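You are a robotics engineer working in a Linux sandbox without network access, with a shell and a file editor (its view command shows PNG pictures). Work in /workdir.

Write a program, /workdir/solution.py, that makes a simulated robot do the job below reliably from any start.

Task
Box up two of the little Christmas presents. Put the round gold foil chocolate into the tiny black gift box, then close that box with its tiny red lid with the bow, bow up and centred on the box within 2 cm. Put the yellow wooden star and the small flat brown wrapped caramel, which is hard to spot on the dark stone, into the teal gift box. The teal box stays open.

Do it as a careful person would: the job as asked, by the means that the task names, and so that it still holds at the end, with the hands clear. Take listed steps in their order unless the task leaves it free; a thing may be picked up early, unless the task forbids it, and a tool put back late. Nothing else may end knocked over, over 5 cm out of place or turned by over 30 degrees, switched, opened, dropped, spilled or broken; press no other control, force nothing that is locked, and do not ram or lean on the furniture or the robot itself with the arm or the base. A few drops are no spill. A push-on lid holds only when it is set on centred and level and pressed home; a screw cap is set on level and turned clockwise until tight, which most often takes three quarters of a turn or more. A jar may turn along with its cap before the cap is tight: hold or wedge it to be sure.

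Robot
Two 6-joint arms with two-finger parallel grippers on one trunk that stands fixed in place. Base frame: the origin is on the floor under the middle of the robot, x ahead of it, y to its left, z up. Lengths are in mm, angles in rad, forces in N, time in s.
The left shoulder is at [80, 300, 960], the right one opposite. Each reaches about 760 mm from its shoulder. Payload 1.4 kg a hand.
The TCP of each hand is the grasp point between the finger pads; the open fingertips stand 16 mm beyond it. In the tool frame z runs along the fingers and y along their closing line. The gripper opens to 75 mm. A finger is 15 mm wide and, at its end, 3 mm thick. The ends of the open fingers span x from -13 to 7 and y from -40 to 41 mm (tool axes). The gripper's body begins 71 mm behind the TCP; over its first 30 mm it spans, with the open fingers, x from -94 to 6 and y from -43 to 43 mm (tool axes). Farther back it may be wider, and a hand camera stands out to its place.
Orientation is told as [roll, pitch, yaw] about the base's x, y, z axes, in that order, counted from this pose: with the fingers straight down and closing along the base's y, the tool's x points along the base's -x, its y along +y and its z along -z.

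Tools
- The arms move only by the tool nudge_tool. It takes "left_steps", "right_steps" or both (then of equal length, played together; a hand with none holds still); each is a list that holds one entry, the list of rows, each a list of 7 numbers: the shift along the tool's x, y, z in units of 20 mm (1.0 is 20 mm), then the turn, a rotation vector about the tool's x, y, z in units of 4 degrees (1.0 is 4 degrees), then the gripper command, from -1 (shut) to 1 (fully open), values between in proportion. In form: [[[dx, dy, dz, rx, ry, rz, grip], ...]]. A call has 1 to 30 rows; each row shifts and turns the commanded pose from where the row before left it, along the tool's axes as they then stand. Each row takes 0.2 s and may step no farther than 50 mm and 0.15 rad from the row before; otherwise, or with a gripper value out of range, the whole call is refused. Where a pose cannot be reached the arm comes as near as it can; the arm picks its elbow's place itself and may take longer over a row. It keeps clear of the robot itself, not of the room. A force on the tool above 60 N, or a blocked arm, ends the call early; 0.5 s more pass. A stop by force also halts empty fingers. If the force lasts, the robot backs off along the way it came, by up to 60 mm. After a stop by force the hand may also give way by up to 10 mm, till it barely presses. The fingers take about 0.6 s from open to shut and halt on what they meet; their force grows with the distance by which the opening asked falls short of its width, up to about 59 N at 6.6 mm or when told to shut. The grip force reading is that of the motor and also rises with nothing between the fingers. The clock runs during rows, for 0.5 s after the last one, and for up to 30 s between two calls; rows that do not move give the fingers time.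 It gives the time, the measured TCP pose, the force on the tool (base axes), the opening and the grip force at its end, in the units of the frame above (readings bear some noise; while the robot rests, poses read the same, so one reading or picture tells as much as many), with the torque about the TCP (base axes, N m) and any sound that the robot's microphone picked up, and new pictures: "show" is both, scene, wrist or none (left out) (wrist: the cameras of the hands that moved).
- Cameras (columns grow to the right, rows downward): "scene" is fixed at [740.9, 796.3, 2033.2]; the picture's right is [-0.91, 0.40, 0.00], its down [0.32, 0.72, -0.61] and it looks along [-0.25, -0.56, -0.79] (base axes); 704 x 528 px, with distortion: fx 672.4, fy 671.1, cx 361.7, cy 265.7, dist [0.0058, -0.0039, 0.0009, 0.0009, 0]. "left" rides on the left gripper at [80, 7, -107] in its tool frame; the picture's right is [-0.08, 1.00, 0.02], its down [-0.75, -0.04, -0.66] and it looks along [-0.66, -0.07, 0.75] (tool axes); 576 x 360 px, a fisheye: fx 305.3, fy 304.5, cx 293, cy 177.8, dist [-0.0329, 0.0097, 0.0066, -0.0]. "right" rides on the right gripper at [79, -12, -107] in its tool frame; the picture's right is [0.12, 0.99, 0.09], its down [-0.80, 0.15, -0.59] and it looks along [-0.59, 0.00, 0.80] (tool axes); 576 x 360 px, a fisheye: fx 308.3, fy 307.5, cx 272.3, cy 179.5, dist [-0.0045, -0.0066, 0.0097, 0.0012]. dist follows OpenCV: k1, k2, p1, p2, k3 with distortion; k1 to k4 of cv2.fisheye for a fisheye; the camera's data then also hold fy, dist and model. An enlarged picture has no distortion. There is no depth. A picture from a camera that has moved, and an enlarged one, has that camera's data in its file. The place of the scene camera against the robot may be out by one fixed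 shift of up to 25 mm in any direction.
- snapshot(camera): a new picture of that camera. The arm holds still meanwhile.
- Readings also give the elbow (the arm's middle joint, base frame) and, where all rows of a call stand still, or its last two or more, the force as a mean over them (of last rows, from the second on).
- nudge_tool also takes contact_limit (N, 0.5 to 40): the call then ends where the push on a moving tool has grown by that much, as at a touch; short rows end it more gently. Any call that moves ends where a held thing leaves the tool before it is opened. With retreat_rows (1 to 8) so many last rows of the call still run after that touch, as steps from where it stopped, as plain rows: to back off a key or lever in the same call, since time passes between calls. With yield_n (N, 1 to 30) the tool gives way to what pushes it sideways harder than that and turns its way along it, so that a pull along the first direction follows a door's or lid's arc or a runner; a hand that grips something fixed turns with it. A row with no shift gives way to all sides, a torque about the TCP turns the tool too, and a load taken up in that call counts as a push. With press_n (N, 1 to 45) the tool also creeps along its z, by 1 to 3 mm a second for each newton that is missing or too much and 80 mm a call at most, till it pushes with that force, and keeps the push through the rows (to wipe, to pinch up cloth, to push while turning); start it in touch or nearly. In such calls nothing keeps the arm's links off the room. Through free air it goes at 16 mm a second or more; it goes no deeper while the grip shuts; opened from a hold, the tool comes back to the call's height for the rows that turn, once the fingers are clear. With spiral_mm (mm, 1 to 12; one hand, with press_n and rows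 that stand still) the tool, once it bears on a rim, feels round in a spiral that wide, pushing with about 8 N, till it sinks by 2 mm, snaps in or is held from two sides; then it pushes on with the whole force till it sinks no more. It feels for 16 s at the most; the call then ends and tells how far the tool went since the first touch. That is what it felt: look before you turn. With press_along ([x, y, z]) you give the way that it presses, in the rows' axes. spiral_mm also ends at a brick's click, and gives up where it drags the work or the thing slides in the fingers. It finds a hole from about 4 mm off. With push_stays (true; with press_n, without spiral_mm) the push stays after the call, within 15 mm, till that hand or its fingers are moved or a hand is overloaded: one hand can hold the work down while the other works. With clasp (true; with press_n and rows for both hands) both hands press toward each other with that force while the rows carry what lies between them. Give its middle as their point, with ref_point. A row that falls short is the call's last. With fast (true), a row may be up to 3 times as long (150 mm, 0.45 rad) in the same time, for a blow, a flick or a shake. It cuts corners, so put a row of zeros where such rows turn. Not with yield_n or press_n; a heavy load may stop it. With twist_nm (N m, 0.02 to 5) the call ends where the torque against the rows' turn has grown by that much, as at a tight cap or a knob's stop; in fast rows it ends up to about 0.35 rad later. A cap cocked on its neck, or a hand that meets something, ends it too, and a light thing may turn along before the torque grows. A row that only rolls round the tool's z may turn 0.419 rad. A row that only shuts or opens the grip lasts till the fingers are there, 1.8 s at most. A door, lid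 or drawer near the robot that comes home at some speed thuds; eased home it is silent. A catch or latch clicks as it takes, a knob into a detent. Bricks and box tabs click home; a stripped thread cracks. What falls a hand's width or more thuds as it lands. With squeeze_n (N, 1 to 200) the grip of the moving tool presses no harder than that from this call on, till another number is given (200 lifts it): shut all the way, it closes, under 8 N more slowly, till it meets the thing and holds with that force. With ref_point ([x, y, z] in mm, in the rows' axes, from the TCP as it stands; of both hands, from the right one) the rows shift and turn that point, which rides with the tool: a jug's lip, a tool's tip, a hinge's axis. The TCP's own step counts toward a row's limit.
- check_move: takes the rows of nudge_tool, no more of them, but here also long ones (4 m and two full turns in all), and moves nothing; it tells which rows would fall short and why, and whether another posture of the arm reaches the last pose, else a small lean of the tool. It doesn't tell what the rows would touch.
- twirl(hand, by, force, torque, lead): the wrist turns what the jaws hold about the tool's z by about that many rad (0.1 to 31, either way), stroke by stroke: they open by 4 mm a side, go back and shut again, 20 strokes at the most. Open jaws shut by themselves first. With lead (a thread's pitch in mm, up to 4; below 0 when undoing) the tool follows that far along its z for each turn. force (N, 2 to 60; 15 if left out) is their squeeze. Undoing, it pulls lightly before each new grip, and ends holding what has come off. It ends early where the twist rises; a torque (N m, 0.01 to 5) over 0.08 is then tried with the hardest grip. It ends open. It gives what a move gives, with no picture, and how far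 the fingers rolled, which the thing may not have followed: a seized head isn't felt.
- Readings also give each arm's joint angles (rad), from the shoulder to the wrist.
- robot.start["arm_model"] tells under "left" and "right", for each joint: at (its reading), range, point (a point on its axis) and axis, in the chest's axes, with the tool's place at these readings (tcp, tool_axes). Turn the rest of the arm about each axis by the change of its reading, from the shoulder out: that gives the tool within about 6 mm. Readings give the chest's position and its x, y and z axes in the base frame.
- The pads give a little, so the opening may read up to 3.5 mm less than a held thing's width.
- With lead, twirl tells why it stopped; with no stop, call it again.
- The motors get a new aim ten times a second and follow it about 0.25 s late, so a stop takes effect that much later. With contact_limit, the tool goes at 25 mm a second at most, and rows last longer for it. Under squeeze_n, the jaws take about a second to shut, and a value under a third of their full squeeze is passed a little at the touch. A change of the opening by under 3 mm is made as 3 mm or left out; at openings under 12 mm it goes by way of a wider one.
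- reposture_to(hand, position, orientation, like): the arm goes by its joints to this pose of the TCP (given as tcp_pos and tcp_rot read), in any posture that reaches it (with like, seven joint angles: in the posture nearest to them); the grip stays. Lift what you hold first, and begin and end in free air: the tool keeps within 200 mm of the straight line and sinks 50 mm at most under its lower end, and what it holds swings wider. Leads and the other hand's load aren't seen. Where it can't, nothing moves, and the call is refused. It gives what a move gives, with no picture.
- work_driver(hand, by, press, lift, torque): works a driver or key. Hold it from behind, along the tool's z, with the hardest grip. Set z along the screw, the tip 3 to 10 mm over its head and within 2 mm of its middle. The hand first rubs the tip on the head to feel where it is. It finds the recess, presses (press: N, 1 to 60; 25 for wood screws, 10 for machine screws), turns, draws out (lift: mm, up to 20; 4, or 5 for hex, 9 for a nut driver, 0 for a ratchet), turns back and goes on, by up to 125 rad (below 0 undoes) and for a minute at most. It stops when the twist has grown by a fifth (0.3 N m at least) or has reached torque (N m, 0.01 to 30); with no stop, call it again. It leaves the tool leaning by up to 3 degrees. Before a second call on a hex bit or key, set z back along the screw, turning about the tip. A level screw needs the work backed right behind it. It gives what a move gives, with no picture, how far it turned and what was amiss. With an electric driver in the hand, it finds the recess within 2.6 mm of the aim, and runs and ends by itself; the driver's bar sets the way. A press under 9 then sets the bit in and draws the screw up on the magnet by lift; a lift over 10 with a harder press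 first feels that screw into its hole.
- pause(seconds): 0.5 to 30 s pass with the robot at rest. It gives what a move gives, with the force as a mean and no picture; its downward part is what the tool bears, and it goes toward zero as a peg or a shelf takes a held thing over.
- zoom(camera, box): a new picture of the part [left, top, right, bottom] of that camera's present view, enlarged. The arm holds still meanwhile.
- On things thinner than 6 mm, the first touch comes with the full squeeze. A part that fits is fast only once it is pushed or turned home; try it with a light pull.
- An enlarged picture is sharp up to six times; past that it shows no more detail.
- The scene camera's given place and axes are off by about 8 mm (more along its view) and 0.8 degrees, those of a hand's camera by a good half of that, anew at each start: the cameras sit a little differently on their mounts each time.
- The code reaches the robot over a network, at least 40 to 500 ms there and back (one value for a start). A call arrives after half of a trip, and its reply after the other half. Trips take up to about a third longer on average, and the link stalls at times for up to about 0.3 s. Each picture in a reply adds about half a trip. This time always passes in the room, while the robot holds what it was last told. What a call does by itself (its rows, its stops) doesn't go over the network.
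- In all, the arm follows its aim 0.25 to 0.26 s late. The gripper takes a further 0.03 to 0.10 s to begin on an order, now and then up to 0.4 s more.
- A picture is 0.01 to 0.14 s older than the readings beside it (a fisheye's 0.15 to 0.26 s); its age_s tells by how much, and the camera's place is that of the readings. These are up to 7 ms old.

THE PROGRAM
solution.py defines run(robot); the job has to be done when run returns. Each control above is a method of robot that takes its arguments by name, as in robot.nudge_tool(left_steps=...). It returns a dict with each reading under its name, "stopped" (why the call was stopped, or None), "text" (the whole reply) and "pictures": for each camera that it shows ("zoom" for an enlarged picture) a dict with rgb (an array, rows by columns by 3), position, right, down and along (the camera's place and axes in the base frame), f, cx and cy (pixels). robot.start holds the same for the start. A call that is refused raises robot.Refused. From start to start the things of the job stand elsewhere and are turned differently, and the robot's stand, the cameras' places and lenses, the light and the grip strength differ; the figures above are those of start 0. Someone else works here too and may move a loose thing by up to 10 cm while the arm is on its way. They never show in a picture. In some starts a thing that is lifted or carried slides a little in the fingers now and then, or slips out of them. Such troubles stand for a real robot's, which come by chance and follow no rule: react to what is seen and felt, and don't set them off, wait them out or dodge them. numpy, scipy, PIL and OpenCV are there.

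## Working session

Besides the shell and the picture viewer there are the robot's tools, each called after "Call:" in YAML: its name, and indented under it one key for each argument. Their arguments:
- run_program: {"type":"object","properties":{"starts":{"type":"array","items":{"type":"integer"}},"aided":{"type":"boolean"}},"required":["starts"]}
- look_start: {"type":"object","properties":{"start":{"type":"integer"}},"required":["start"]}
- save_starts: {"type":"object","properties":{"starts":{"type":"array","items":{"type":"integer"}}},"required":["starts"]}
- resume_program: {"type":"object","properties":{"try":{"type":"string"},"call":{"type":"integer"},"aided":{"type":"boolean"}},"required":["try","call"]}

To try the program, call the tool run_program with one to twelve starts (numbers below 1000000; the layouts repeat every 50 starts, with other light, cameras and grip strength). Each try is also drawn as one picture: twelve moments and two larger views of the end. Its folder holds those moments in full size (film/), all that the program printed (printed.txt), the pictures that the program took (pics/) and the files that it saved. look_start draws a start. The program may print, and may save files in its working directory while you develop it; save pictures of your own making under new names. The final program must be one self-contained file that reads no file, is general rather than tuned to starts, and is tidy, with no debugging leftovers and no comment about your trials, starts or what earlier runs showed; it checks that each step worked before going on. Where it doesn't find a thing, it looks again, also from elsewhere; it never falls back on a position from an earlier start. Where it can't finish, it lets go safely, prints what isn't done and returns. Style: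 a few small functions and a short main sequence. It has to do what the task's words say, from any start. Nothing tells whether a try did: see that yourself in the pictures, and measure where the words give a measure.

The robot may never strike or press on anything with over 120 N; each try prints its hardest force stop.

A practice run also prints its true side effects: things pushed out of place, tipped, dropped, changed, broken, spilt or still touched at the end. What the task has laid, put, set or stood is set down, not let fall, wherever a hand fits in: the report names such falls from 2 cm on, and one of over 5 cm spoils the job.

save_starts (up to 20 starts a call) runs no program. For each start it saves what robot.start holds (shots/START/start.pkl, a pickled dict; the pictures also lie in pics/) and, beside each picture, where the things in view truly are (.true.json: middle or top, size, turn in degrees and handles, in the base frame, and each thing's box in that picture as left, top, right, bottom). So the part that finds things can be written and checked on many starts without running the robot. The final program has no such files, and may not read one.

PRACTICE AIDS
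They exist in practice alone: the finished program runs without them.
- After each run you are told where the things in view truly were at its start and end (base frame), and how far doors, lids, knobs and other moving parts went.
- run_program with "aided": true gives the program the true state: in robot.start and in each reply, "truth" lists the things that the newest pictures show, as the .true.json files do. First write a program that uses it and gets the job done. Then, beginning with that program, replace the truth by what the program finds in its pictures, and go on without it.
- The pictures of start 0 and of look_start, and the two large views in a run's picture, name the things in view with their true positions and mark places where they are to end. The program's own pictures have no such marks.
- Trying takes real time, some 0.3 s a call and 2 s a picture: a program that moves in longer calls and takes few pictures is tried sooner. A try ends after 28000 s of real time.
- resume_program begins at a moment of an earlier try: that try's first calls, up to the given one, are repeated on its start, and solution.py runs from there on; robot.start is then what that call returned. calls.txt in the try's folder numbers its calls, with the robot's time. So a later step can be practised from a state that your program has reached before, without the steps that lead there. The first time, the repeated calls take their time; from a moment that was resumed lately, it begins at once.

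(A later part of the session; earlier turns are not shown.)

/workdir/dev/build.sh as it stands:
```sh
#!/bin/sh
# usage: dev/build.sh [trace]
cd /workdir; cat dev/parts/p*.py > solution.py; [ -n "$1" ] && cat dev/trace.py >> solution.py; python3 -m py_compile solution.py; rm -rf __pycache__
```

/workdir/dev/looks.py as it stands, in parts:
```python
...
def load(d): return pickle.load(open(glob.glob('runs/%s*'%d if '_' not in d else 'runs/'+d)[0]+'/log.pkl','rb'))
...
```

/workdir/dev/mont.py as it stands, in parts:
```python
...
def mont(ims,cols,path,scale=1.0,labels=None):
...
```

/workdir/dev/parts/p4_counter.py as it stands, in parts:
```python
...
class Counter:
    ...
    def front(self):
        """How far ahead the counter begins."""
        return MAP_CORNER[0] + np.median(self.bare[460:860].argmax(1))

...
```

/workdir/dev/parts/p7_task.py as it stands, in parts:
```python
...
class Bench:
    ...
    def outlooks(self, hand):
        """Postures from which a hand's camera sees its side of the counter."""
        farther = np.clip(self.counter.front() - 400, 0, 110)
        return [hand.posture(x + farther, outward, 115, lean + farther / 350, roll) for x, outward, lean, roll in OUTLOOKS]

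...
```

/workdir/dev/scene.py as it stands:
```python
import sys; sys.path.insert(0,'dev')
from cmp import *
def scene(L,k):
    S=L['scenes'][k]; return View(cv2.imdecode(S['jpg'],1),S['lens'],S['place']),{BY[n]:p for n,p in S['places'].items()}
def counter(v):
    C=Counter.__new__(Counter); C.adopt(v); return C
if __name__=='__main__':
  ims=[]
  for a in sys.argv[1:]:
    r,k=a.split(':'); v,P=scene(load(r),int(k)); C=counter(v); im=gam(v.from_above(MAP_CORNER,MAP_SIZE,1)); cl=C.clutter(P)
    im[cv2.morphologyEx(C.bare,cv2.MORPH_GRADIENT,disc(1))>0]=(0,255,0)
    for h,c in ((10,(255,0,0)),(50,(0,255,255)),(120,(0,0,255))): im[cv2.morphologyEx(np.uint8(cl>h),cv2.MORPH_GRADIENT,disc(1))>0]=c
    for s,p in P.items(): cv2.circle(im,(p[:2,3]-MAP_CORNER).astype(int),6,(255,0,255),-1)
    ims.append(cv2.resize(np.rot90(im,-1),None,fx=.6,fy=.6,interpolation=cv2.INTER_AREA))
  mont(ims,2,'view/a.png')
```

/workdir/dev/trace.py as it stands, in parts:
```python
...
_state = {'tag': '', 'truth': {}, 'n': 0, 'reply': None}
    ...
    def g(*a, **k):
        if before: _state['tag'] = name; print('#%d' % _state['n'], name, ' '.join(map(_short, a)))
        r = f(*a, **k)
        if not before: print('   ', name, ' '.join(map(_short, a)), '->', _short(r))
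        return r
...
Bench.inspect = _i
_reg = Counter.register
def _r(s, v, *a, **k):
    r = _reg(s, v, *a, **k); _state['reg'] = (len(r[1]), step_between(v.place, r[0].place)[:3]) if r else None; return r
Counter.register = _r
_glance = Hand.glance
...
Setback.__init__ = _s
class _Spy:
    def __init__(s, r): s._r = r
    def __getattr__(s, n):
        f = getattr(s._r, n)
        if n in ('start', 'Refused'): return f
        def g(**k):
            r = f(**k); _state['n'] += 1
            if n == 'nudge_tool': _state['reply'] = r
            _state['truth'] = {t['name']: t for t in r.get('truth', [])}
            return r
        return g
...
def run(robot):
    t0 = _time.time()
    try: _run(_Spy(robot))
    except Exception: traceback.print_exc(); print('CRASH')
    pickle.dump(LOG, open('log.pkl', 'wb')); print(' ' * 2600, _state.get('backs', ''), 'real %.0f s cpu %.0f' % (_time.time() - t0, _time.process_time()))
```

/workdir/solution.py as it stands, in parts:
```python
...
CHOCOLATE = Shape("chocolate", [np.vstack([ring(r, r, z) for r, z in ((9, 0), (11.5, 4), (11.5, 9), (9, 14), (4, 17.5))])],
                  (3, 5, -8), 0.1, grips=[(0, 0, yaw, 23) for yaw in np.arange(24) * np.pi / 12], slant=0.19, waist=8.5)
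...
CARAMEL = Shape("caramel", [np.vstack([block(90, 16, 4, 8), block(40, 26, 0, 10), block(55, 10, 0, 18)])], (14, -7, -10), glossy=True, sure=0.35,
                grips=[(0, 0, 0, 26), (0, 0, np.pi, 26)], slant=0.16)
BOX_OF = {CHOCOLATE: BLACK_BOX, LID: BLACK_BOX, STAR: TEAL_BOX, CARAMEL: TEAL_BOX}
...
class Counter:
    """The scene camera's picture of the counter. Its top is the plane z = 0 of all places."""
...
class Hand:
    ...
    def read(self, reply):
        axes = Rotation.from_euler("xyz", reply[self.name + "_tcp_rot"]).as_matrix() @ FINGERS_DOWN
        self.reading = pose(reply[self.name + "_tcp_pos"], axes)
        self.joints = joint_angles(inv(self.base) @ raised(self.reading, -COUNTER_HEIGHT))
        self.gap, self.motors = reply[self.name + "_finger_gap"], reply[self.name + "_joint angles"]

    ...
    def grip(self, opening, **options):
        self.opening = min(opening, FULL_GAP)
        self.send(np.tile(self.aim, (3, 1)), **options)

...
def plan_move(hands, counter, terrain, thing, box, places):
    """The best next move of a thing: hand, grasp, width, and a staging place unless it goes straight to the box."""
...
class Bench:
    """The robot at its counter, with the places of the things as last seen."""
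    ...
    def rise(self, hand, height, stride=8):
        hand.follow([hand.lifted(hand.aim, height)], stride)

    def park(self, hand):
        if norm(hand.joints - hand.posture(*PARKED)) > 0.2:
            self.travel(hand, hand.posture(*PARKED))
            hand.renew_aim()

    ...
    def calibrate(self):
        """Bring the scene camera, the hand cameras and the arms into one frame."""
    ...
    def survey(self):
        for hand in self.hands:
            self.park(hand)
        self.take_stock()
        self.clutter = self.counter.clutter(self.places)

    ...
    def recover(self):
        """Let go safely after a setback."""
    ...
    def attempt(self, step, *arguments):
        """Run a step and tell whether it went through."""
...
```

```bash
cd /workdir && python3 - <<'E'
import sys; sys.path.insert(0,'dev'); from ed import ed
ed('p7','self.counter.front() - 400','self.counter.front() - 380')
s=open('dev/trace.py').read().replace('_reg = Counter.register','_reg = Counter.track').replace('Counter.register = _r','Counter.track = _r')
s=s.replace("print(' ' * 2600,","print(' ' * 2600, _state.get('errs', ''),")
s=s.replace("class _Spy:","""_at = Bench.attempt
def _a(b, step, *a):
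    def f(*a):
        try: step(*a)
        except Setback: raise
        except Exception as e: traceback.print_exc(); _state['errs'] = _state.get('errs', '') + 'ERR %r; ' % str(e)[:80]; raise
    return _at(b, f, *a)
Bench.attempt = _a
_print = print
def print(*a, **k):
    if a and isinstance(a[0], str) and a[0].startswith('Not done'): _state['errs'] = _state.get('errs', '') + a[0][:24] + '; '
    _print(*a, **k)
class _Spy:""")
open('dev/trace.py','w').write(s)
E
dev/build.sh; cat >> solution.py <<'E'

def run(robot):
    x = next(t for t in robot.start['truth'] if t['name'] == 'gift box')['centre'][1]
    force = 12 if abs(x - 100) < 5 else 25 if abs(x - 35) < 5 else 59
    b = Bench(robot); b.calibrate(); b.survey()
    for thing in (CHOCOLATE, CARAMEL):
        hand, grasp, width, stage = plan_move(b.hands, b.counter, b.terrain, thing, BOX_OF[thing], b.places)
        b.attempt(b.pick, hand, thing, grasp, width); g = [hand.gap]
        b.rise(hand, -25)
        for f in (8, 12, 18, 25, 40, 59):
            if f <= force: hand.grip(0, squeeze_n=f); g.append(hand.gap)
        hand.grip(0, squeeze_n=5); g.append(hand.gap)
        print(thing.name, force, g)
        b.recover(); b.park(hand)
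E
```

```text
(no output)
```

Call:
run_program:
  starts: [12,21,25]
  aided: true

```text
start 12: the program ran to its end; ended at 136 s after 101 calls; force stops 0; side effects: none; picture: runs/028_start12/film.png
truly, at the start (base frame, mm): foil chocolate middle [532.0, -98.0, 927.0], turned -41.0 degrees; small gift box middle [442.0, -182.0, 932.0], turned -146.0 degrees; lid with a bow middle [580.0, -349.0, 928.0], turned -81.0 degrees; wooden star middle [426.0, 303.0, 926.0], turned 135.0 degrees; gift box middle [597.0, 100.0, 949.0], turned 14.0 degrees; wrapped caramel middle [440.0, 144.0, 928.0], turned 60.0 degrees; front packing tape middle [660.0, -292.0, 1003.0], turned -89.0 degrees; mug middle [717.0, 344.0, 967.0], turned -158.0 degrees; box lid middle [518.0, -688.0, 939.0], turned -66.0 degrees; marker pen middle [713.0, -93.0, 927.0], turned -99.0 degrees
truly, at the end (base frame, mm): foil chocolate middle [533.0, -99.0, 927.0], turned -39.0 degrees; small gift box middle [442.0, -182.0, 932.0], turned -146.0 degrees; lid with a bow middle [580.0, -349.0, 928.0], turned -81.0 degrees; wooden star middle [426.0, 303.0, 926.0], turned 135.0 degrees; gift box middle [597.0, 100.0, 949.0], turned 14.0 degrees; wrapped caramel middle [440.0, 144.0, 928.0], turned 60.0 degrees; box lid middle [518.0, -688.0, 939.0], turned -66.0 degrees
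truly, parts that move: top kitchen chest drawer slides from 0 (shut) to 585 (open) mm: 0 at the start, 0 to 0 on the way, 0 at the end; second kitchen chest drawer slides from 0 (shut) to 585 (open) mm: 0 at the start, 0 to 0 on the way, 0 at the end
chocolate 12 [22.6, 22.6, 21.8, 21.8]
Setback: the caramel is not where it was
caramel 12 [41.1, 0.0, 0.0, 0.0]

start 21: the program ran to its end; ended at 151 s after 107 calls; force stops 0; side effects: none; picture: runs/028_start21/film.png
truly, at the start (base frame, mm): foil chocolate middle [418.0, -279.0, 926.0], turned -92.0 degrees; small gift box middle [616.0, -271.0, 931.0], turned -145.0 degrees; lid with a bow middle [422.0, 237.0, 927.0], turned 16.0 degrees; wooden star middle [489.0, -317.0, 925.0], turned 34.0 degrees; gift box middle [588.0, 35.0, 948.0], turned -10.0 degrees; wrapped caramel middle [451.0, -31.0, 927.0], turned 141.0 degrees; box lid middle [532.0, -750.0, 938.0], turned -60.0 degrees; front packing tape middle [667.0, -405.0, 1002.0], turned -86.0 degrees
truly, at the end (base frame, mm): foil chocolate middle [419.0, -281.0, 926.0], turned -92.0 degrees; small gift box middle [616.0, -271.0, 931.0], turned -145.0 degrees; lid with a bow middle [422.0, 237.0, 927.0], turned 16.0 degrees; wooden star middle [523.0, -258.0, 925.0], turned 36.0 degrees; gift box middle [588.0, 35.0, 948.0], turned -10.0 degrees; wrapped caramel middle [451.0, -31.0, 927.0], turned 141.0 degrees; box lid middle [532.0, -750.0, 938.0], turned -60.0 degrees
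truly, parts that move: top kitchen chest drawer slides from 0 (shut) to 585 (open) mm: 0 at the start, 0 to 0 on the way, 0 at the end; second kitchen chest drawer slides from 0 (shut) to 585 (open) mm: 0 at the start, 0 to 0 on the way, 0 at the end
chocolate 25 [21.9, 21.9, 21.6, 21.6, 21.3, 21.9]
Setback: the caramel is not where it was
caramel 25 [39.9, 0.0, 0.0, 0.0, 0.0, 0.0]

start 25: the program ran to its end; ended at 170 s after 137 calls; force stops 0; side effects: none; picture: runs/028_start25/film.png
truly, at the start (base frame, mm): foil chocolate middle [581.0, 32.0, 917.0], turned 140.0 degrees; small gift box middle [516.0, -203.0, 922.0], turned -10.0 degrees; lid with a bow middle [462.0, -353.0, 918.0], turned -103.0 degrees; wooden star middle [494.0, 428.0, 917.0], turned 40.0 degrees; gift box middle [464.0, 257.0, 940.0], turned 61.0 degrees; wrapped caramel middle [473.0, 111.0, 918.0], turned 169.0 degrees; front packing tape middle [681.0, -255.0, 994.0], turned -84.0 degrees; mug middle [608.0, 372.0, 958.0], turned -101.0 degrees
truly, at the end (base frame, mm): foil chocolate middle [580.0, 32.0, 917.0], turned 139.0 degrees; small gift box middle [516.0, -203.0, 922.0], turned -10.0 degrees; lid with a bow middle [462.0, -353.0, 918.0], turned -103.0 degrees; wooden star middle [494.0, 428.0, 917.0], turned 40.0 degrees; gift box middle [464.0, 257.0, 940.0], turned 61.0 degrees; wrapped caramel middle [471.0, 112.0, 918.0], turned 170.0 degrees; box lid middle [567.0, -678.0, 930.0], turned -61.0 degrees; mug middle [608.0, 372.0, 958.0], turned -101.0 degrees
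truly, parts that move: top kitchen chest drawer slides from 0 (shut) to 585 (open) mm: 0 at the start, 0 to 0 on the way, 0 at the end; second kitchen chest drawer slides from 0 (shut) to 585 (open) mm: 0 at the start, 0 to 0 on the way, 0 at the end
chocolate 59 [22.8, 22.4, 22.4, 22.3, 22.3, 22.1, 21.1, 21.7]
caramel 59 [29.1, 29.1, 29.0, 29.0, 29.0, 29.0, 29.0, 29.1]
```

```bash
cd /workdir && python3 - <<'E'
import sys; sys.path.insert(0,'dev'); from ed import ed
ed('p2','squeeze: float = 5.0','squeeze: float = 14.0','waist=9, pinch=5, slack=20)','waist=9,\n            squeeze=5, pinch=5, slack=20)')
E
dev/build.sh t
```

```text
(no output)
```

Call:
run_program:
  starts: [24,26,15,27,28,29,33,34,35,36,38,39]
  aided: true

```text
start 24: the program ran to its end; ended at 303 s after 207 calls; force stops 0; side effects: none; picture: runs/029_start24/film.png
truly, at the start (base frame, mm): foil chocolate middle [545.0, -106.0, 920.0], turned -178.0 degrees; small gift box middle [425.0, -55.0, 925.0], turned 128.0 degrees; lid with a bow middle [437.0, -447.0, 921.0], turned 142.0 degrees; wooden star middle [534.0, 289.0, 919.0], turned -158.0 degrees; gift box middle [458.0, 165.0, 942.0], turned 40.0 degrees; wrapped caramel middle [610.0, 16.0, 921.0], turned 132.0 degrees; front packing tape middle [600.0, -384.0, 996.0], turned -95.0 degrees; mug middle [662.0, 263.0, 960.0], turned -157.0 degrees; box lid middle [433.0, -794.0, 932.0], turned -141.0 degrees
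truly, at the end (base frame, mm): foil chocolate middle [431.0, -137.0, 924.0], turned -157.0 degrees; small gift box middle [430.0, -140.0, 925.0], turned 131.0 degrees; lid with a bow middle [431.0, -139.0, 946.0], turned 130.0 degrees; wooden star middle [456.0, 161.0, 923.0], turned 148.0 degrees; gift box middle [458.0, 165.0, 942.0], turned 40.0 degrees; wrapped caramel middle [460.0, 163.0, 941.0], turned -167.0 degrees; box lid middle [433.0, -794.0, 932.0], turned -141.0 degrees; front packing tape middle [600.0, -384.0, 996.0], turned -95.0 degrees
truly, parts that move: top kitchen chest drawer slides from 0 (shut) to 585 (open) mm: 0 at the start, 0 to 0 on the way, 0 at the end; second kitchen chest drawer slides from 0 (shut) to 585 (open) mm: 0 at the start, 0 to 0 on the way, 0 at the end
                                                                                                                                                                                                                                                                                                                                                                                                                                                                                                                                                                                                                                                                                                                                                                                                                                                                                                                                                                                                                                                                                                                                                                                                                                                                                                                                                                                                                                                                                                                                                                                                                                             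                                                                                                                                                                                                                                                                                                                                                                                                                                                                                                                                                                                                                                                                                                                                                                                                                                                                                                                                     real 443 s cpu 50

start 26: the program ran to its end; ended at 460 s after 345 calls; force stops 0; side effects: none; picture: runs/029_start26/film.png
truly, at the start (base frame, mm): foil chocolate middle [652.0, -132.0, 912.0], turned -23.0 degrees; small gift box middle [654.0, -66.0, 917.0], turned 86.0 degrees; lid with a bow middle [547.0, 390.0, 913.0], turned -30.0 degrees; wooden star middle [748.0, -356.0, 911.0], turned 127.0 degrees; gift box middle [684.0, 154.0, 934.0], turned -42.0 degrees; wrapped caramel middle [559.0, 178.0, 913.0], turned -146.0 degrees; mug middle [786.0, 406.0, 953.0], turned -163.0 degrees; box lid middle [699.0, -621.0, 924.0], turned -72.0 degrees
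truly, at the end (base frame, mm): foil chocolate middle [654.0, -66.0, 916.0], turned -21.0 degrees; small gift box middle [654.0, -66.0, 917.0], turned 86.0 degrees; lid with a bow middle [654.0, -66.0, 938.0], turned -94.0 degrees; wooden star middle [681.0, 148.0, 915.0], turned 141.0 degrees; gift box middle [684.0, 154.0, 934.0], turned -41.0 degrees; wrapped caramel middle [685.0, 149.0, 933.0], turned -76.0 degrees
truly, parts that move: top kitchen chest drawer slides from 0 (shut) to 585 (open) mm: 0 at the start, 0 to 0 on the way, 0 at the end; second kitchen chest drawer slides from 0 (shut) to 585 (open) mm: 0 at the start, 0 to 0 on the way, 0 at the end
                                                                                                                                                                                                                                                                                                                                                                                                                                                                                                                                                                                                                                                                                                                                                                                                                                                                                                                                                                                                                                                                                                                                                                                                                                                                                                                                                                                                                                                                                                                                                                                                                                                                                                                                                                                        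                                                                                                                                                                                                                                                                                                                                                                                                                                                                                                                                                                                                                                                                                                       #235 the star is creeping out of the fingers; #247 the star has left the fingers;  real 621 s cpu 69

start 15: the program ran to its end; ended at 275 s after 209 calls; force stops 0; side effects: none; picture: runs/029_start15/film.png
truly, at the start (base frame, mm): foil chocolate middle [425.0, 28.0, 926.0], turned -58.0 degrees; small gift box middle [618.0, -302.0, 931.0], turned -118.0 degrees; lid with a bow middle [586.0, -82.0, 927.0], turned 143.0 degrees; wooden star middle [519.0, 422.0, 925.0], turned -72.0 degrees; gift box middle [602.0, 165.0, 948.0], turned 0.0 degrees; wrapped caramel middle [477.0, 96.0, 927.0], turned -138.0 degrees; front packing tape middle [690.0, -227.0, 1002.0], turned -83.0 degrees; box lid middle [629.0, -556.0, 938.0], turned -111.0 degrees
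truly, at the end (base frame, mm): foil chocolate middle [618.0, -303.0, 930.0], turned -97.0 degrees; small gift box middle [618.0, -302.0, 931.0], turned -119.0 degrees; lid with a bow middle [619.0, -303.0, 952.0], turned 61.0 degrees; wooden star middle [605.0, 168.0, 929.0], turned -43.0 degrees; gift box middle [602.0, 165.0, 948.0], turned 0.0 degrees; wrapped caramel middle [604.0, 169.0, 947.0], turned -125.0 degrees; box lid middle [629.0, -556.0, 938.0], turned -111.0 degrees
truly, parts that move: top kitchen chest drawer slides from 0 (shut) to 585 (open) mm: 0 at the start, 0 to 0 on the way, 0 at the end; second kitchen chest drawer slides from 0 (shut) to 585 (open) mm: 0 at the start, 0 to 0 on the way, 0 at the end
                                                                                                                                                                                                                                                                                                                                                                                                                                                                                                                                                                                                                                                                                                                                                                                                                                                                                                                                                                                                                                                                                                                                                                                                                                                                                                                                                                                                                                                                                                                                                                                                                                                                                                                       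                                                                                                                                                                                                                                                                                                                                                                                                                                                                                                                                                                                                                                                                                                                                                                                                                                                           real 415 s cpu 45

start 27: the program ran to its end; ended at 297 s after 210 calls; force stops 0; side effects: none; picture: runs/029_start27/film.png
truly, at the start (base frame, mm): foil chocolate middle [580.0, -50.0, 912.0], turned 132.0 degrees; small gift box middle [594.0, -413.0, 916.0], turned 90.0 degrees; lid with a bow middle [634.0, -305.0, 913.0], turned 65.0 degrees; wooden star middle [534.0, 343.0, 911.0], turned -29.0 degrees; gift box middle [653.0, 120.0, 934.0], turned 2.0 degrees; wrapped caramel middle [556.0, 133.0, 912.0], turned -11.0 degrees; mug middle [767.0, 275.0, 952.0], turned -127.0 degrees; front packing tape middle [763.0, -374.0, 988.0], turned -91.0 degrees; marker pen middle [824.0, -177.0, 912.0], turned -101.0 degrees
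truly, at the end (base frame, mm): foil chocolate middle [592.0, -411.0, 916.0], turned 34.0 degrees; small gift box middle [592.0, -412.0, 916.0], turned 92.0 degrees; lid with a bow middle [593.0, -412.0, 937.0], turned 92.0 degrees; wooden star middle [657.0, 119.0, 915.0], turned -73.0 degrees; gift box middle [653.0, 120.0, 934.0], turned 2.0 degrees; wrapped caramel middle [657.0, 113.0, 932.0], turned -98.0 degrees
truly, parts that move: top kitchen chest drawer slides from 0 (shut) to 585 (open) mm: 0 at the start, 0 to 0 on the way, 0 at the end; second kitchen chest drawer slides from 0 (shut) to 585 (open) mm: 0 at the start, 0 to 0 on the way, 0 at the end
                                                                                                                                                                                                                                                                                                                                                                                                                                                                                                                                                                                                                                                                                                                                                                                                                                                                                                                                                                                                                                                                                                                                                                                                                                                                                                                                                                                                                                                                                                                                                                                                                                                                                                                                                                                         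                                                                                                                                                                                                                                                                                                                                                                                                                                                                                                                                                                                                                                                                                                                                                                                         real 493 s cpu 79

start 28: the program ran to its end; ended at 438 s after 297 calls; force stops 0; side effects: none; picture: runs/029_start28/film.png
truly, at the start (base frame, mm): foil chocolate middle [551.0, -214.0, 924.0], turned 160.0 degrees; small gift box middle [671.0, -391.0, 928.0], turned 58.0 degrees; lid with a bow middle [651.0, 372.0, 925.0], turned -176.0 degrees; wooden star middle [646.0, -255.0, 923.0], turned 176.0 degrees; gift box middle [677.0, 169.0, 946.0], turned 155.0 degrees; wrapped caramel middle [536.0, -17.0, 924.0], turned 69.0 degrees; front packing tape middle [762.0, -297.0, 1000.0], turned -88.0 degrees; box lid middle [603.0, -627.0, 936.0], turned -28.0 degrees; mug middle [765.0, 363.0, 964.0], turned -124.0 degrees
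truly, at the end (base frame, mm): foil chocolate middle [670.0, -391.0, 928.0], turned 137.0 degrees; small gift box middle [671.0, -390.0, 928.0], turned 58.0 degrees; lid with a bow middle [671.0, -389.0, 952.0], turned 61.0 degrees; wooden star middle [679.0, 170.0, 927.0], turned -53.0 degrees; gift box middle [677.0, 169.0, 946.0], turned 155.0 degrees; wrapped caramel middle [681.0, 168.0, 944.0], turned 110.0 degrees; box lid middle [603.0, -627.0, 936.0], turned -28.0 degrees
truly, parts that move: top kitchen chest drawer slides from 0 (shut) to 585 (open) mm: 0 at the start, 0 to 0 on the way, 0 at the end; second kitchen chest drawer slides from 0 (shut) to 585 (open) mm: 0 at the start, 0 to 0 on the way, 0 at the end
                                                                                                                                                                                                                                                                                                                                                                                                                                                                                                                                                                                                                                                                                                                                                                                                                                                                                                                                                                                                                                                                                                                                                                                                                                                                                                                                                                                                                                                                                                                                                                                                                                                                                                                         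                                                                                                                                                                                                                                                                                                                                                                                                                                                                                                                                                                                                                                                                                                                                                                                                                                                         real 592 s cpu 62

start 29: the program ran to its end; ended at 285 s after 207 calls; force stops 0; side effects: none; picture: runs/029_start29/film.png
truly, at the start (base frame, mm): foil chocolate middle [517.0, -257.0, 917.0], turned 144.0 degrees; small gift box middle [548.0, -327.0, 922.0], turned -76.0 degrees; lid with a bow middle [446.0, -492.0, 918.0], turned -153.0 degrees; wooden star middle [521.0, 224.0, 916.0], turned -145.0 degrees; gift box middle [548.0, 85.0, 939.0], turned 1.0 degrees; wrapped caramel middle [401.0, -89.0, 918.0], turned 21.0 degrees; front packing tape middle [642.0, -396.0, 993.0], turned -92.0 degrees; marker pen middle [706.0, -200.0, 917.0], turned -102.0 degrees; top kitchen chest drawer middle [663.0, -99.0, 776.0], slid to 0.0 (shut 0.0, open 585.0); mug middle [737.0, 216.0, 957.0], turned -133.0 degrees
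truly, at the end (base frame, mm): small gift box middle [547.0, -327.0, 922.0], turned -76.0 degrees; lid with a bow middle [547.0, -327.0, 945.0], turned -75.0 degrees; wooden star middle [550.0, 82.0, 920.0], turned -148.0 degrees; gift box middle [548.0, 85.0, 939.0], turned 1.0 degrees; wrapped caramel middle [551.0, 87.0, 938.0], turned 57.0 degrees
truly, parts that move: top kitchen chest drawer slides from 0 (shut) to 585 (open) mm: 0 at the start, 0 to 0 on the way, 0 at the end; second kitchen chest drawer slides from 0 (shut) to 585 (open) mm: 0 at the start, 0 to 0 on the way, 0 at the end
                                                                                                                                                                                                                                                                                                                                                                                                                                                                                                                                                                                                                                                                                                                                                                                                                                                                                                                                                                                                                                                                                                                                                                                                                                                                                                                                                                                                                                                                                                                                                                                                                                                                                                                                                                                                                                                             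                                                                                                                                                                                                                                                                                                                                                                                                                                                                                                                                                                                                                                                                                                                     real 473 s cpu 73

start 33: the program ran to its end; ended at 934 s after 705 calls; force stops 0; side effects: none; picture: runs/029_start33/film.png
truly, at the start (base frame, mm): foil chocolate middle [415.0, -24.0, 919.0], turned 148.0 degrees; small gift box middle [505.0, 342.0, 924.0], turned -179.0 degrees; lid with a bow middle [588.0, -179.0, 920.0], turned 122.0 degrees; wooden star middle [404.0, -465.0, 919.0], turned 6.0 degrees; gift box middle [577.0, 166.0, 942.0], turned 98.0 degrees; wrapped caramel middle [535.0, -55.0, 920.0], turned 180.0 degrees; front packing tape middle [628.0, -362.0, 996.0], turned -95.0 degrees; marker pen middle [702.0, -169.0, 919.0], turned -105.0 degrees; top kitchen chest drawer middle [664.0, -66.0, 779.0], slid to 0.0 (shut 0.0, open 585.0)
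truly, at the end (base frame, mm): foil chocolate middle [502.0, 343.0, 923.0], turned -159.0 degrees; small gift box middle [504.0, 341.0, 924.0], turned 178.0 degrees; lid with a bow middle [588.0, -179.0, 920.0], turned 122.0 degrees; wooden star middle [404.0, -465.0, 919.0], turned 6.0 degrees; gift box middle [653.0, 124.0, 942.0], turned 98.0 degrees; wrapped caramel middle [535.0, -55.0, 920.0], turned 180.0 degrees; box lid middle [481.0, -684.0, 932.0], turned -92.0 degrees
truly, parts that move: top kitchen chest drawer slides from 0 (shut) to 585 (open) mm: 0 at the start, 0 to 0 on the way, 0 at the end; second kitchen chest drawer slides from 0 (shut) to 585 (open) mm: 0 at the start, 0 to 0 on the way, 0 at the end
                                                                                                                                                                                                                                                                                                                                                                                                                                                                                                                                                                                                                                                                                                                                                                                                                                                                                                                                                                                                                                                                                                                                                                                                                                                                                                                                                                                                                                                                                                                                                                                                                                                     Not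 done: the lid is not; Not done: the star is no; Not done: the caramel is;  #99 the lid has left the fingers; #137 the lid has left the fingers; #166 the lid has left the fingers; #197 the lid has left the fingers; #228 the lid has left the fingers; #260 the lid has left the fingers; #294 the lid has left the fingers; #322 the fingers do not feel the star; #348 the fingers do not feel the star; #374 the fingers do not feel the star; #400 the fingers do not feel the star; #426 the fingers do not feel the star; #452 the fingers do not feel the star; #478 the fingers do not feel the star; #507 the fingers do not feel the caramel; #537 the fingers do not feel the caramel; #567 the fingers do not feel the caramel; #597 the fingers do not feel the caramel; #627 the fingers do not feel the caramel; #660 the fingers do not feel the caramel; #690 the fingers do not feel the caramel;  real 1077 s cpu 171

start 34: the program ran to its end; ended at 396 s after 208 calls; force stops 0; side effects: none; picture: runs/029_start34/film.png
truly, at the start (base frame, mm): foil chocolate middle [590.0, -214.0, 911.0], turned -126.0 degrees; small gift box middle [596.0, 32.0, 916.0], turned 173.0 degrees; lid with a bow middle [527.0, -316.0, 912.0], turned 30.0 degrees; wooden star middle [557.0, 413.0, 911.0], turned -52.0 degrees; gift box middle [559.0, 236.0, 934.0], turned -134.0 degrees; wrapped caramel middle [491.0, 82.0, 912.0], turned 150.0 degrees; front packing tape middle [739.0, -257.0, 988.0], turned -88.0 degrees; mug middle [727.0, 406.0, 952.0], turned -145.0 degrees; box lid middle [644.0, -679.0, 924.0], turned -34.0 degrees
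truly, at the end (base frame, mm): foil chocolate middle [599.0, 30.0, 915.0], turned -45.0 degrees; small gift box middle [597.0, 31.0, 916.0], turned 170.0 degrees; lid with a bow middle [598.0, 31.0, 937.0], turned -10.0 degrees; wooden star middle [559.0, 237.0, 915.0], turned -15.0 degrees; gift box middle [559.0, 236.0, 934.0], turned -134.0 degrees; wrapped caramel middle [553.0, 236.0, 932.0], turned 107.0 degrees
truly, parts that move: top kitchen chest drawer slides from 0 (shut) to 585 (open) mm: 0 at the start, 0 to 0 on the way, 0 at the end; second kitchen chest drawer slides from 0 (shut) to 585 (open) mm: 0 at the start, 0 to 0 on the way, 0 at the end
                                                                                                                                                                                                                                                                                                                                                                                                                                                                                                                                                                                                                                                                                                                                                                                                                                                                                                                                                                                                                                                                                                                                                                                                                                                                                                                                                                                                                                                                                                                                                                                                                                                                                                                                                                                         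                                                                                                                                                                                                                                                                                                                                                                                                                                                                                                                                                                                                                                                                                                                                                                                         real 565 s cpu 77

start 35: the program ran to its end; ended at 288 s after 238 calls; force stops 0; side effects: none; picture: runs/029_start35/film.png
truly, at the start (base frame, mm): foil chocolate middle [498.0, -12.0, 914.0], turned -22.0 degrees; small gift box middle [522.0, -204.0, 919.0], turned 48.0 degrees; lid with a bow middle [683.0, -327.0, 915.0], turned 169.0 degrees; wooden star middle [538.0, 307.0, 913.0], turned -115.0 degrees; gift box middle [708.0, 144.0, 936.0], turned -150.0 degrees; wrapped caramel middle [609.0, 39.0, 915.0], turned 81.0 degrees; front packing tape middle [751.0, -309.0, 990.0], turned -88.0 degrees; box lid middle [602.0, -639.0, 926.0], turned -122.0 degrees; mug middle [804.0, 281.0, 954.0], turned -142.0 degrees; marker pen middle [803.0, -109.0, 914.0], turned -98.0 degrees
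truly, at the end (base frame, mm): foil chocolate middle [522.0, -203.0, 918.0], turned -103.0 degrees; small gift box middle [522.0, -204.0, 919.0], turned 48.0 degrees; lid with a bow middle [523.0, -203.0, 940.0], turned -132.0 degrees; wooden star middle [714.0, 147.0, 917.0], turned -72.0 degrees; gift box middle [708.0, 144.0, 936.0], turned -150.0 degrees; wrapped caramel middle [708.0, 144.0, 935.0], turned 92.0 degrees; box lid middle [602.0, -639.0, 926.0], turned -122.0 degrees
truly, parts that move: top kitchen chest drawer slides from 0 (shut) to 585 (open) mm: 0 at the start, 0 to 0 on the way, 0 at the end; second kitchen chest drawer slides from 0 (shut) to 585 (open) mm: 0 at the start, 0 to 0 on the way, 0 at the end
                                                                                                                                                                                                                                                                                                                                                                                                                                                                                                                                                                                                                                                                                                                                                                                                                                                                                                                                                                                                                                                                                                                                                                                                                                                                                                                                                                                                                                                                                                                                                                                                                                                                                                                     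                                                                                                                                                                                                                                                                                                                                                                                                                                                                                                                                                                                                                                                                                                                                                                                                                                                             real 428 s cpu 45

start 36: the program ran to its end; ended at 353 s after 239 calls; force stops 0; side effects: none; picture: runs/029_start36/film.png
truly, at the start (base frame, mm): foil chocolate middle [592.0, -66.0, 913.0], turned 165.0 degrees; small gift box middle [489.0, 10.0, 918.0], turned -87.0 degrees; lid with a bow middle [461.0, 381.0, 914.0], turned -60.0 degrees; wooden star middle [490.0, -294.0, 912.0], turned -47.0 degrees; gift box middle [516.0, 255.0, 935.0], turned 31.0 degrees; wrapped caramel middle [584.0, 104.0, 914.0], turned -162.0 degrees; box lid middle [464.0, -587.0, 925.0], turned -84.0 degrees; front packing tape middle [635.0, -286.0, 989.0], turned -94.0 degrees; mug middle [694.0, 391.0, 954.0], turned -152.0 degrees; teaspoon middle [751.0, 188.0, 908.0], turned -150.0 degrees; marker pen middle [705.0, -92.0, 913.0], turned -104.0 degrees
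truly, at the end (base frame, mm): foil chocolate middle [489.0, 11.0, 917.0], turned 170.0 degrees; small gift box middle [489.0, 10.0, 918.0], turned -87.0 degrees; lid with a bow middle [488.0, 10.0, 939.0], turned -87.0 degrees; wooden star middle [517.0, 261.0, 916.0], turned 18.0 degrees; gift box middle [516.0, 255.0, 935.0], turned 31.0 degrees; wrapped caramel middle [522.0, 256.0, 934.0], turned -93.0 degrees; box lid middle [464.0, -587.0, 925.0], turned -84.0 degrees
truly, parts that move: top kitchen chest drawer slides from 0 (shut) to 585 (open) mm: 0 at the start, 0 to 0 on the way, 0 at the end; second kitchen chest drawer slides from 0 (shut) to 585 (open) mm: 0 at the start, 0 to 0 on the way, 0 at the end
                                                                                                                                                                                                                                                                                                                                                                                                                                                                                                                                                                                                                                                                                                                                                                                                                                                                                                                                                                                                                                                                                                                                                                                                                                                                                                                                                                                                                                                                                                                                                                                                                                                                                                                               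                                                                                                                                                                                                                                                                                                                                                                                                                                                                                                                                                                                                                                                                                                                                                                                                                                                   real 500 s cpu 61

start 38: the program ran to its end; ended at 275 s after 221 calls; force stops 0; side effects: none; picture: runs/029_start38/film.png
truly, at the start (base frame, mm): foil chocolate middle [457.0, -135.0, 913.0], turned 172.0 degrees; small gift box middle [393.0, -241.0, 918.0], turned -113.0 degrees; lid with a bow middle [515.0, -433.0, 914.0], turned 60.0 degrees; wooden star middle [407.0, 323.0, 912.0], turned 176.0 degrees; gift box middle [417.0, 143.0, 935.0], turned -6.0 degrees; wrapped caramel middle [519.0, -25.0, 914.0], turned 82.0 degrees; box lid middle [411.0, -752.0, 925.0], turned -136.0 degrees; mug middle [645.0, 212.0, 953.0], turned -161.0 degrees; front packing tape middle [597.0, -376.0, 989.0], turned -92.0 degrees
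truly, at the end (base frame, mm): foil chocolate middle [397.0, -243.0, 917.0], turned 166.0 degrees; small gift box middle [395.0, -243.0, 918.0], turned -111.0 degrees; lid with a bow middle [396.0, -243.0, 939.0], turned 69.0 degrees; wooden star middle [417.0, 139.0, 916.0], turned 117.0 degrees; gift box middle [417.0, 142.0, 935.0], turned -6.0 degrees; wrapped caramel middle [418.0, 145.0, 934.0], turned 56.0 degrees; box lid middle [411.0, -752.0, 925.0], turned -136.0 degrees; front packing tape middle [597.0, -376.0, 989.0], turned -92.0 degrees
truly, parts that move: top kitchen chest drawer slides from 0 (shut) to 585 (open) mm: 0 at the start, 0 to 0 on the way, 0 at the end; second kitchen chest drawer slides from 0 (shut) to 585 (open) mm: 0 at the start, 0 to 0 on the way, 0 at the end
                                                                                                                                                                                                                                                                                                                                                                                                                                                                                                                                                                                                                                                                                                                                                                                                                                                                                                                                                                                                                                                                                                                                                                                                                                                                                                                                                                                                                                                                                                                                                                                                                                                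                                                                                                                                                                                                                                                                                                                                                                                                                                                                                                                                                                                                                                                                                                                                                                                                                                                                                                                                  real 435 s cpu 50

start 39: the program ran to its end; ended at 375 s after 240 calls; force stops 0; side effects: none; picture: runs/029_start39/film.png
truly, at the start (base frame, mm): foil chocolate middle [486.0, -204.0, 919.0], turned -91.0 degrees; small gift box middle [526.0, 286.0, 924.0], turned -26.0 degrees; lid with a bow middle [622.0, -316.0, 920.0], turned -74.0 degrees; wooden star middle [476.0, -455.0, 919.0], turned 122.0 degrees; gift box middle [644.0, 143.0, 942.0], turned 110.0 degrees; wrapped caramel middle [512.0, 55.0, 920.0], turned 166.0 degrees; mug middle [767.0, 310.0, 960.0], turned -86.0 degrees; front packing tape middle [704.0, -362.0, 996.0], turned -94.0 degrees; box lid middle [564.0, -657.0, 932.0], turned -106.0 degrees
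truly, at the end (base frame, mm): small gift box middle [526.0, 286.0, 924.0], turned -26.0 degrees; lid with a bow middle [527.0, 286.0, 947.0], turned -27.0 degrees; wooden star middle [613.0, 52.0, 923.0], turned -155.0 degrees; gift box middle [610.0, 51.0, 942.0], turned 109.0 degrees; wrapped caramel middle [609.0, 50.0, 940.0], turned 152.0 degrees; box lid middle [564.0, -657.0, 932.0], turned -106.0 degrees
truly, parts that move: top kitchen chest drawer slides from 0 (shut) to 585 (open) mm: 0 at the start, 0 to 0 on the way, 0 at the end; second kitchen chest drawer slides from 0 (shut) to 585 (open) mm: 0 at the start, 0 to 0 on the way, 0 at the end
                                                                                                                                                                                                                                                                                                                                                                                                                                                                                                                                                                                                                                                                                                                                                                                                                                                                                                                                                                                                                                                                                                                                                                                                                                                                                                                                                                                                                                                                                                                                                                                                                                                                                                                                                                                              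                                                                                                                                                                                                                                                                                                                                                                                                                                                                                                                                                                                                                                                                                                                                                                                    real 520 s cpu 54
```

```bash
cd /workdir; cat > dev/log.sh <<'E'
#!/bin/sh
# usage: dev/log.sh RUN from to   (call numbers)
cut -c1-200 /workdir/runs/$1/printed.txt | grep -v "^ *$" | grep -v "area \|    search\|^Setback\|best_seat" | sed -e 's/ 0.0 y/ y/g; s/ t0\]/]/g' | awk -v a=$2 -v b=$3 '/^#[0-9]+ /{n=substr($1,2)+0} n>=a && n<=b'
E
chmod +x dev/log.sh; dev/log.sh 029_start33 0 100; cat > /tmp/d.py <<'E'
import sys; sys.path.insert(0,'dev')
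from scene import *
L=load(sys.argv[1])
ims=[cv2.resize(gam(cv2.imdecode(L['looks'][int(i)]['jpg'],1)),None,fx=.6,fy=.6,interpolation=cv2.INTER_AREA) for i in sys.argv[2:]]
mont(ims,3,'view/a.png')
E
cp /tmp/d.py dev/raw.py; python3 dev/raw.py 029_start33 0 1 20
```

```text
mount left [-1.1  0.7  2.3]
mount right [ 22.7   2.7 -37.8]
located [('l', 126), ('l', 112), ('l', 122), ('r', 150), ('r', 135), ('r', 103)]
located [('l', 131), ('l', 112), ('l', 122), ('r', 150), ('r', 135), ('r', 104)]
located [('l', 126), ('l', 112), ('l', 122), ('r', 150), ('r', 135), ('r', 104)]
    oversize ((left . [466.2 416.6 127.7 y-168 t22]) (left . [488.9 242.0 127.2 y169 t26]) (left . [469.2 67.0 123.4 y118 t33]) (right . [502.6 -392.9 103.4 y167 t23]) (right . [526.4 -198.0 107.5 y-1
#28 take_stock .
  stock teal box[638.0 141.5 y9] star[393.1 -441.7 y24] lid[573.6 -157.3 y122] black box[491.8 356.5 y-2] chocolate[403.3 -5.0 y5] caramel[520.3 -35.8 y78]
    plan_move (left right) . . chocolate black box . -> (left [-5.8 -1.5 19.8 y-165 t35] 23 None)
#38 pick . left chocolate [-5.8 -1.5 19.8 y-165 t35] 23
      look8 [399.6 -6.0 77.2 y-156 t37] reg 100 [ 3.6 -4.8 -4.2]
    confirm chocolate () wrist 0.83
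      look9 [399.5 -8.4 59.1 y-157 t37] reg 94 [-0.   0.2  0.3]
      look10 [397.4 -6.4 45.7 y-158 t36] reg 82 [ 0.6  0.9 -0.1]
    confirm chocolate () wrist 0.82
#45 touch_down . left [397.9 -6.8 19.8 y-160 t35]
      look11 [396.6 -6.1 20.5 y-160 t35] reg 57 [-0.8 -0.1 -0.5]
    grip 0.0 -> gap 21.1 force 12.6 [397.0 -6.2 20.6 y-160 t35]
      look12 [397.2 -7.7 53.9 y-157 t36] reg 98 [ 0.1 -0.8 -0.2]
#52 seat . left black box
      look13 [494.5 342.0 85.6 y-102 t37] reg 71 [ 5.7 -5.   4.3]
    confirm black box () wrist 0.69
      look14 [487.7 350.2 74.0 y-103 t36] reg 65 [ 0.3 -0.2  0.2]
      look15 [488.4 351.4 68.7 y-104 t36] reg 64 [-0.7  0.7  0.3]
      look16 [488.1 351.7 57.6 y-105 t35] reg 68 [-0.2  0.8  1.4]
      look17 [487.5 351.2 54.1 y-105 t35] reg 65 [-0.2  0.6 -1.7]
      look18 [490.2 351.3 52.8 y-105 t35] reg 66 [0.  0.8 0.4]
    confirm black box () wrist 0.67
#64 touch_down . left [490.0 350.1 36.0 y-105 t35]
#67 release . left 5 51.5
    grip 26.1 -> gap 26.1 force 0.0 [489.4 350.5 34.7 y-105 t35]
#72 take_stock .
  stock teal box[638.1 141.5 y9] star[393.1 -441.6 y24] lid[573.3 -157.3 y122] black box[491.3 354.7 y-5] chocolate*[490.6 357.3 y60] caramel[520.4 -35.8 y77]
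    plan_move (left right) . . lid black box . -> (right [0.0 5.1 20.2 y90 t28] 58 [440.0 0.0 y78])
#82 pick . right lid [0.0 5.1 20.2 y90 t28] 58
      look19 [580.1 -150.9 92.9 y-147 t35] reg 77 [11.  11.5  1.3]
    confirm lid () wrist 0.77
      look20 [570.4 -152.0 56.9 y-147 t31] reg 83 [ 0.1  2.8 -2. ]
      look21 [570.1 -161.1 49.2 y-147 t31] reg 77 [-0.2  0.2 -0.6]
      look22 [567.3 -161.6 42.7 y-147 t30] reg 74 [-0.1 -0.2 -0.4]
    confirm lid () wrist 0.77
#91 touch_down . right [568.7 -160.4 20.2 y-147 t28]
      look23 [567.1 -160.3 16.9 y-148 t27] reg 65 [-1.3  0.1 -1.6]
    grip 53.0 -> gap 54.1 force 0.2 [567.4 -159.8 15.2 y-148 t27]
SETBACK #99 the lid has left the fingers
#99 recover .
    grip 69.1 -> gap 69.0 force 0.0 [567.5 -159.4 53.4 y-147 t31]
```

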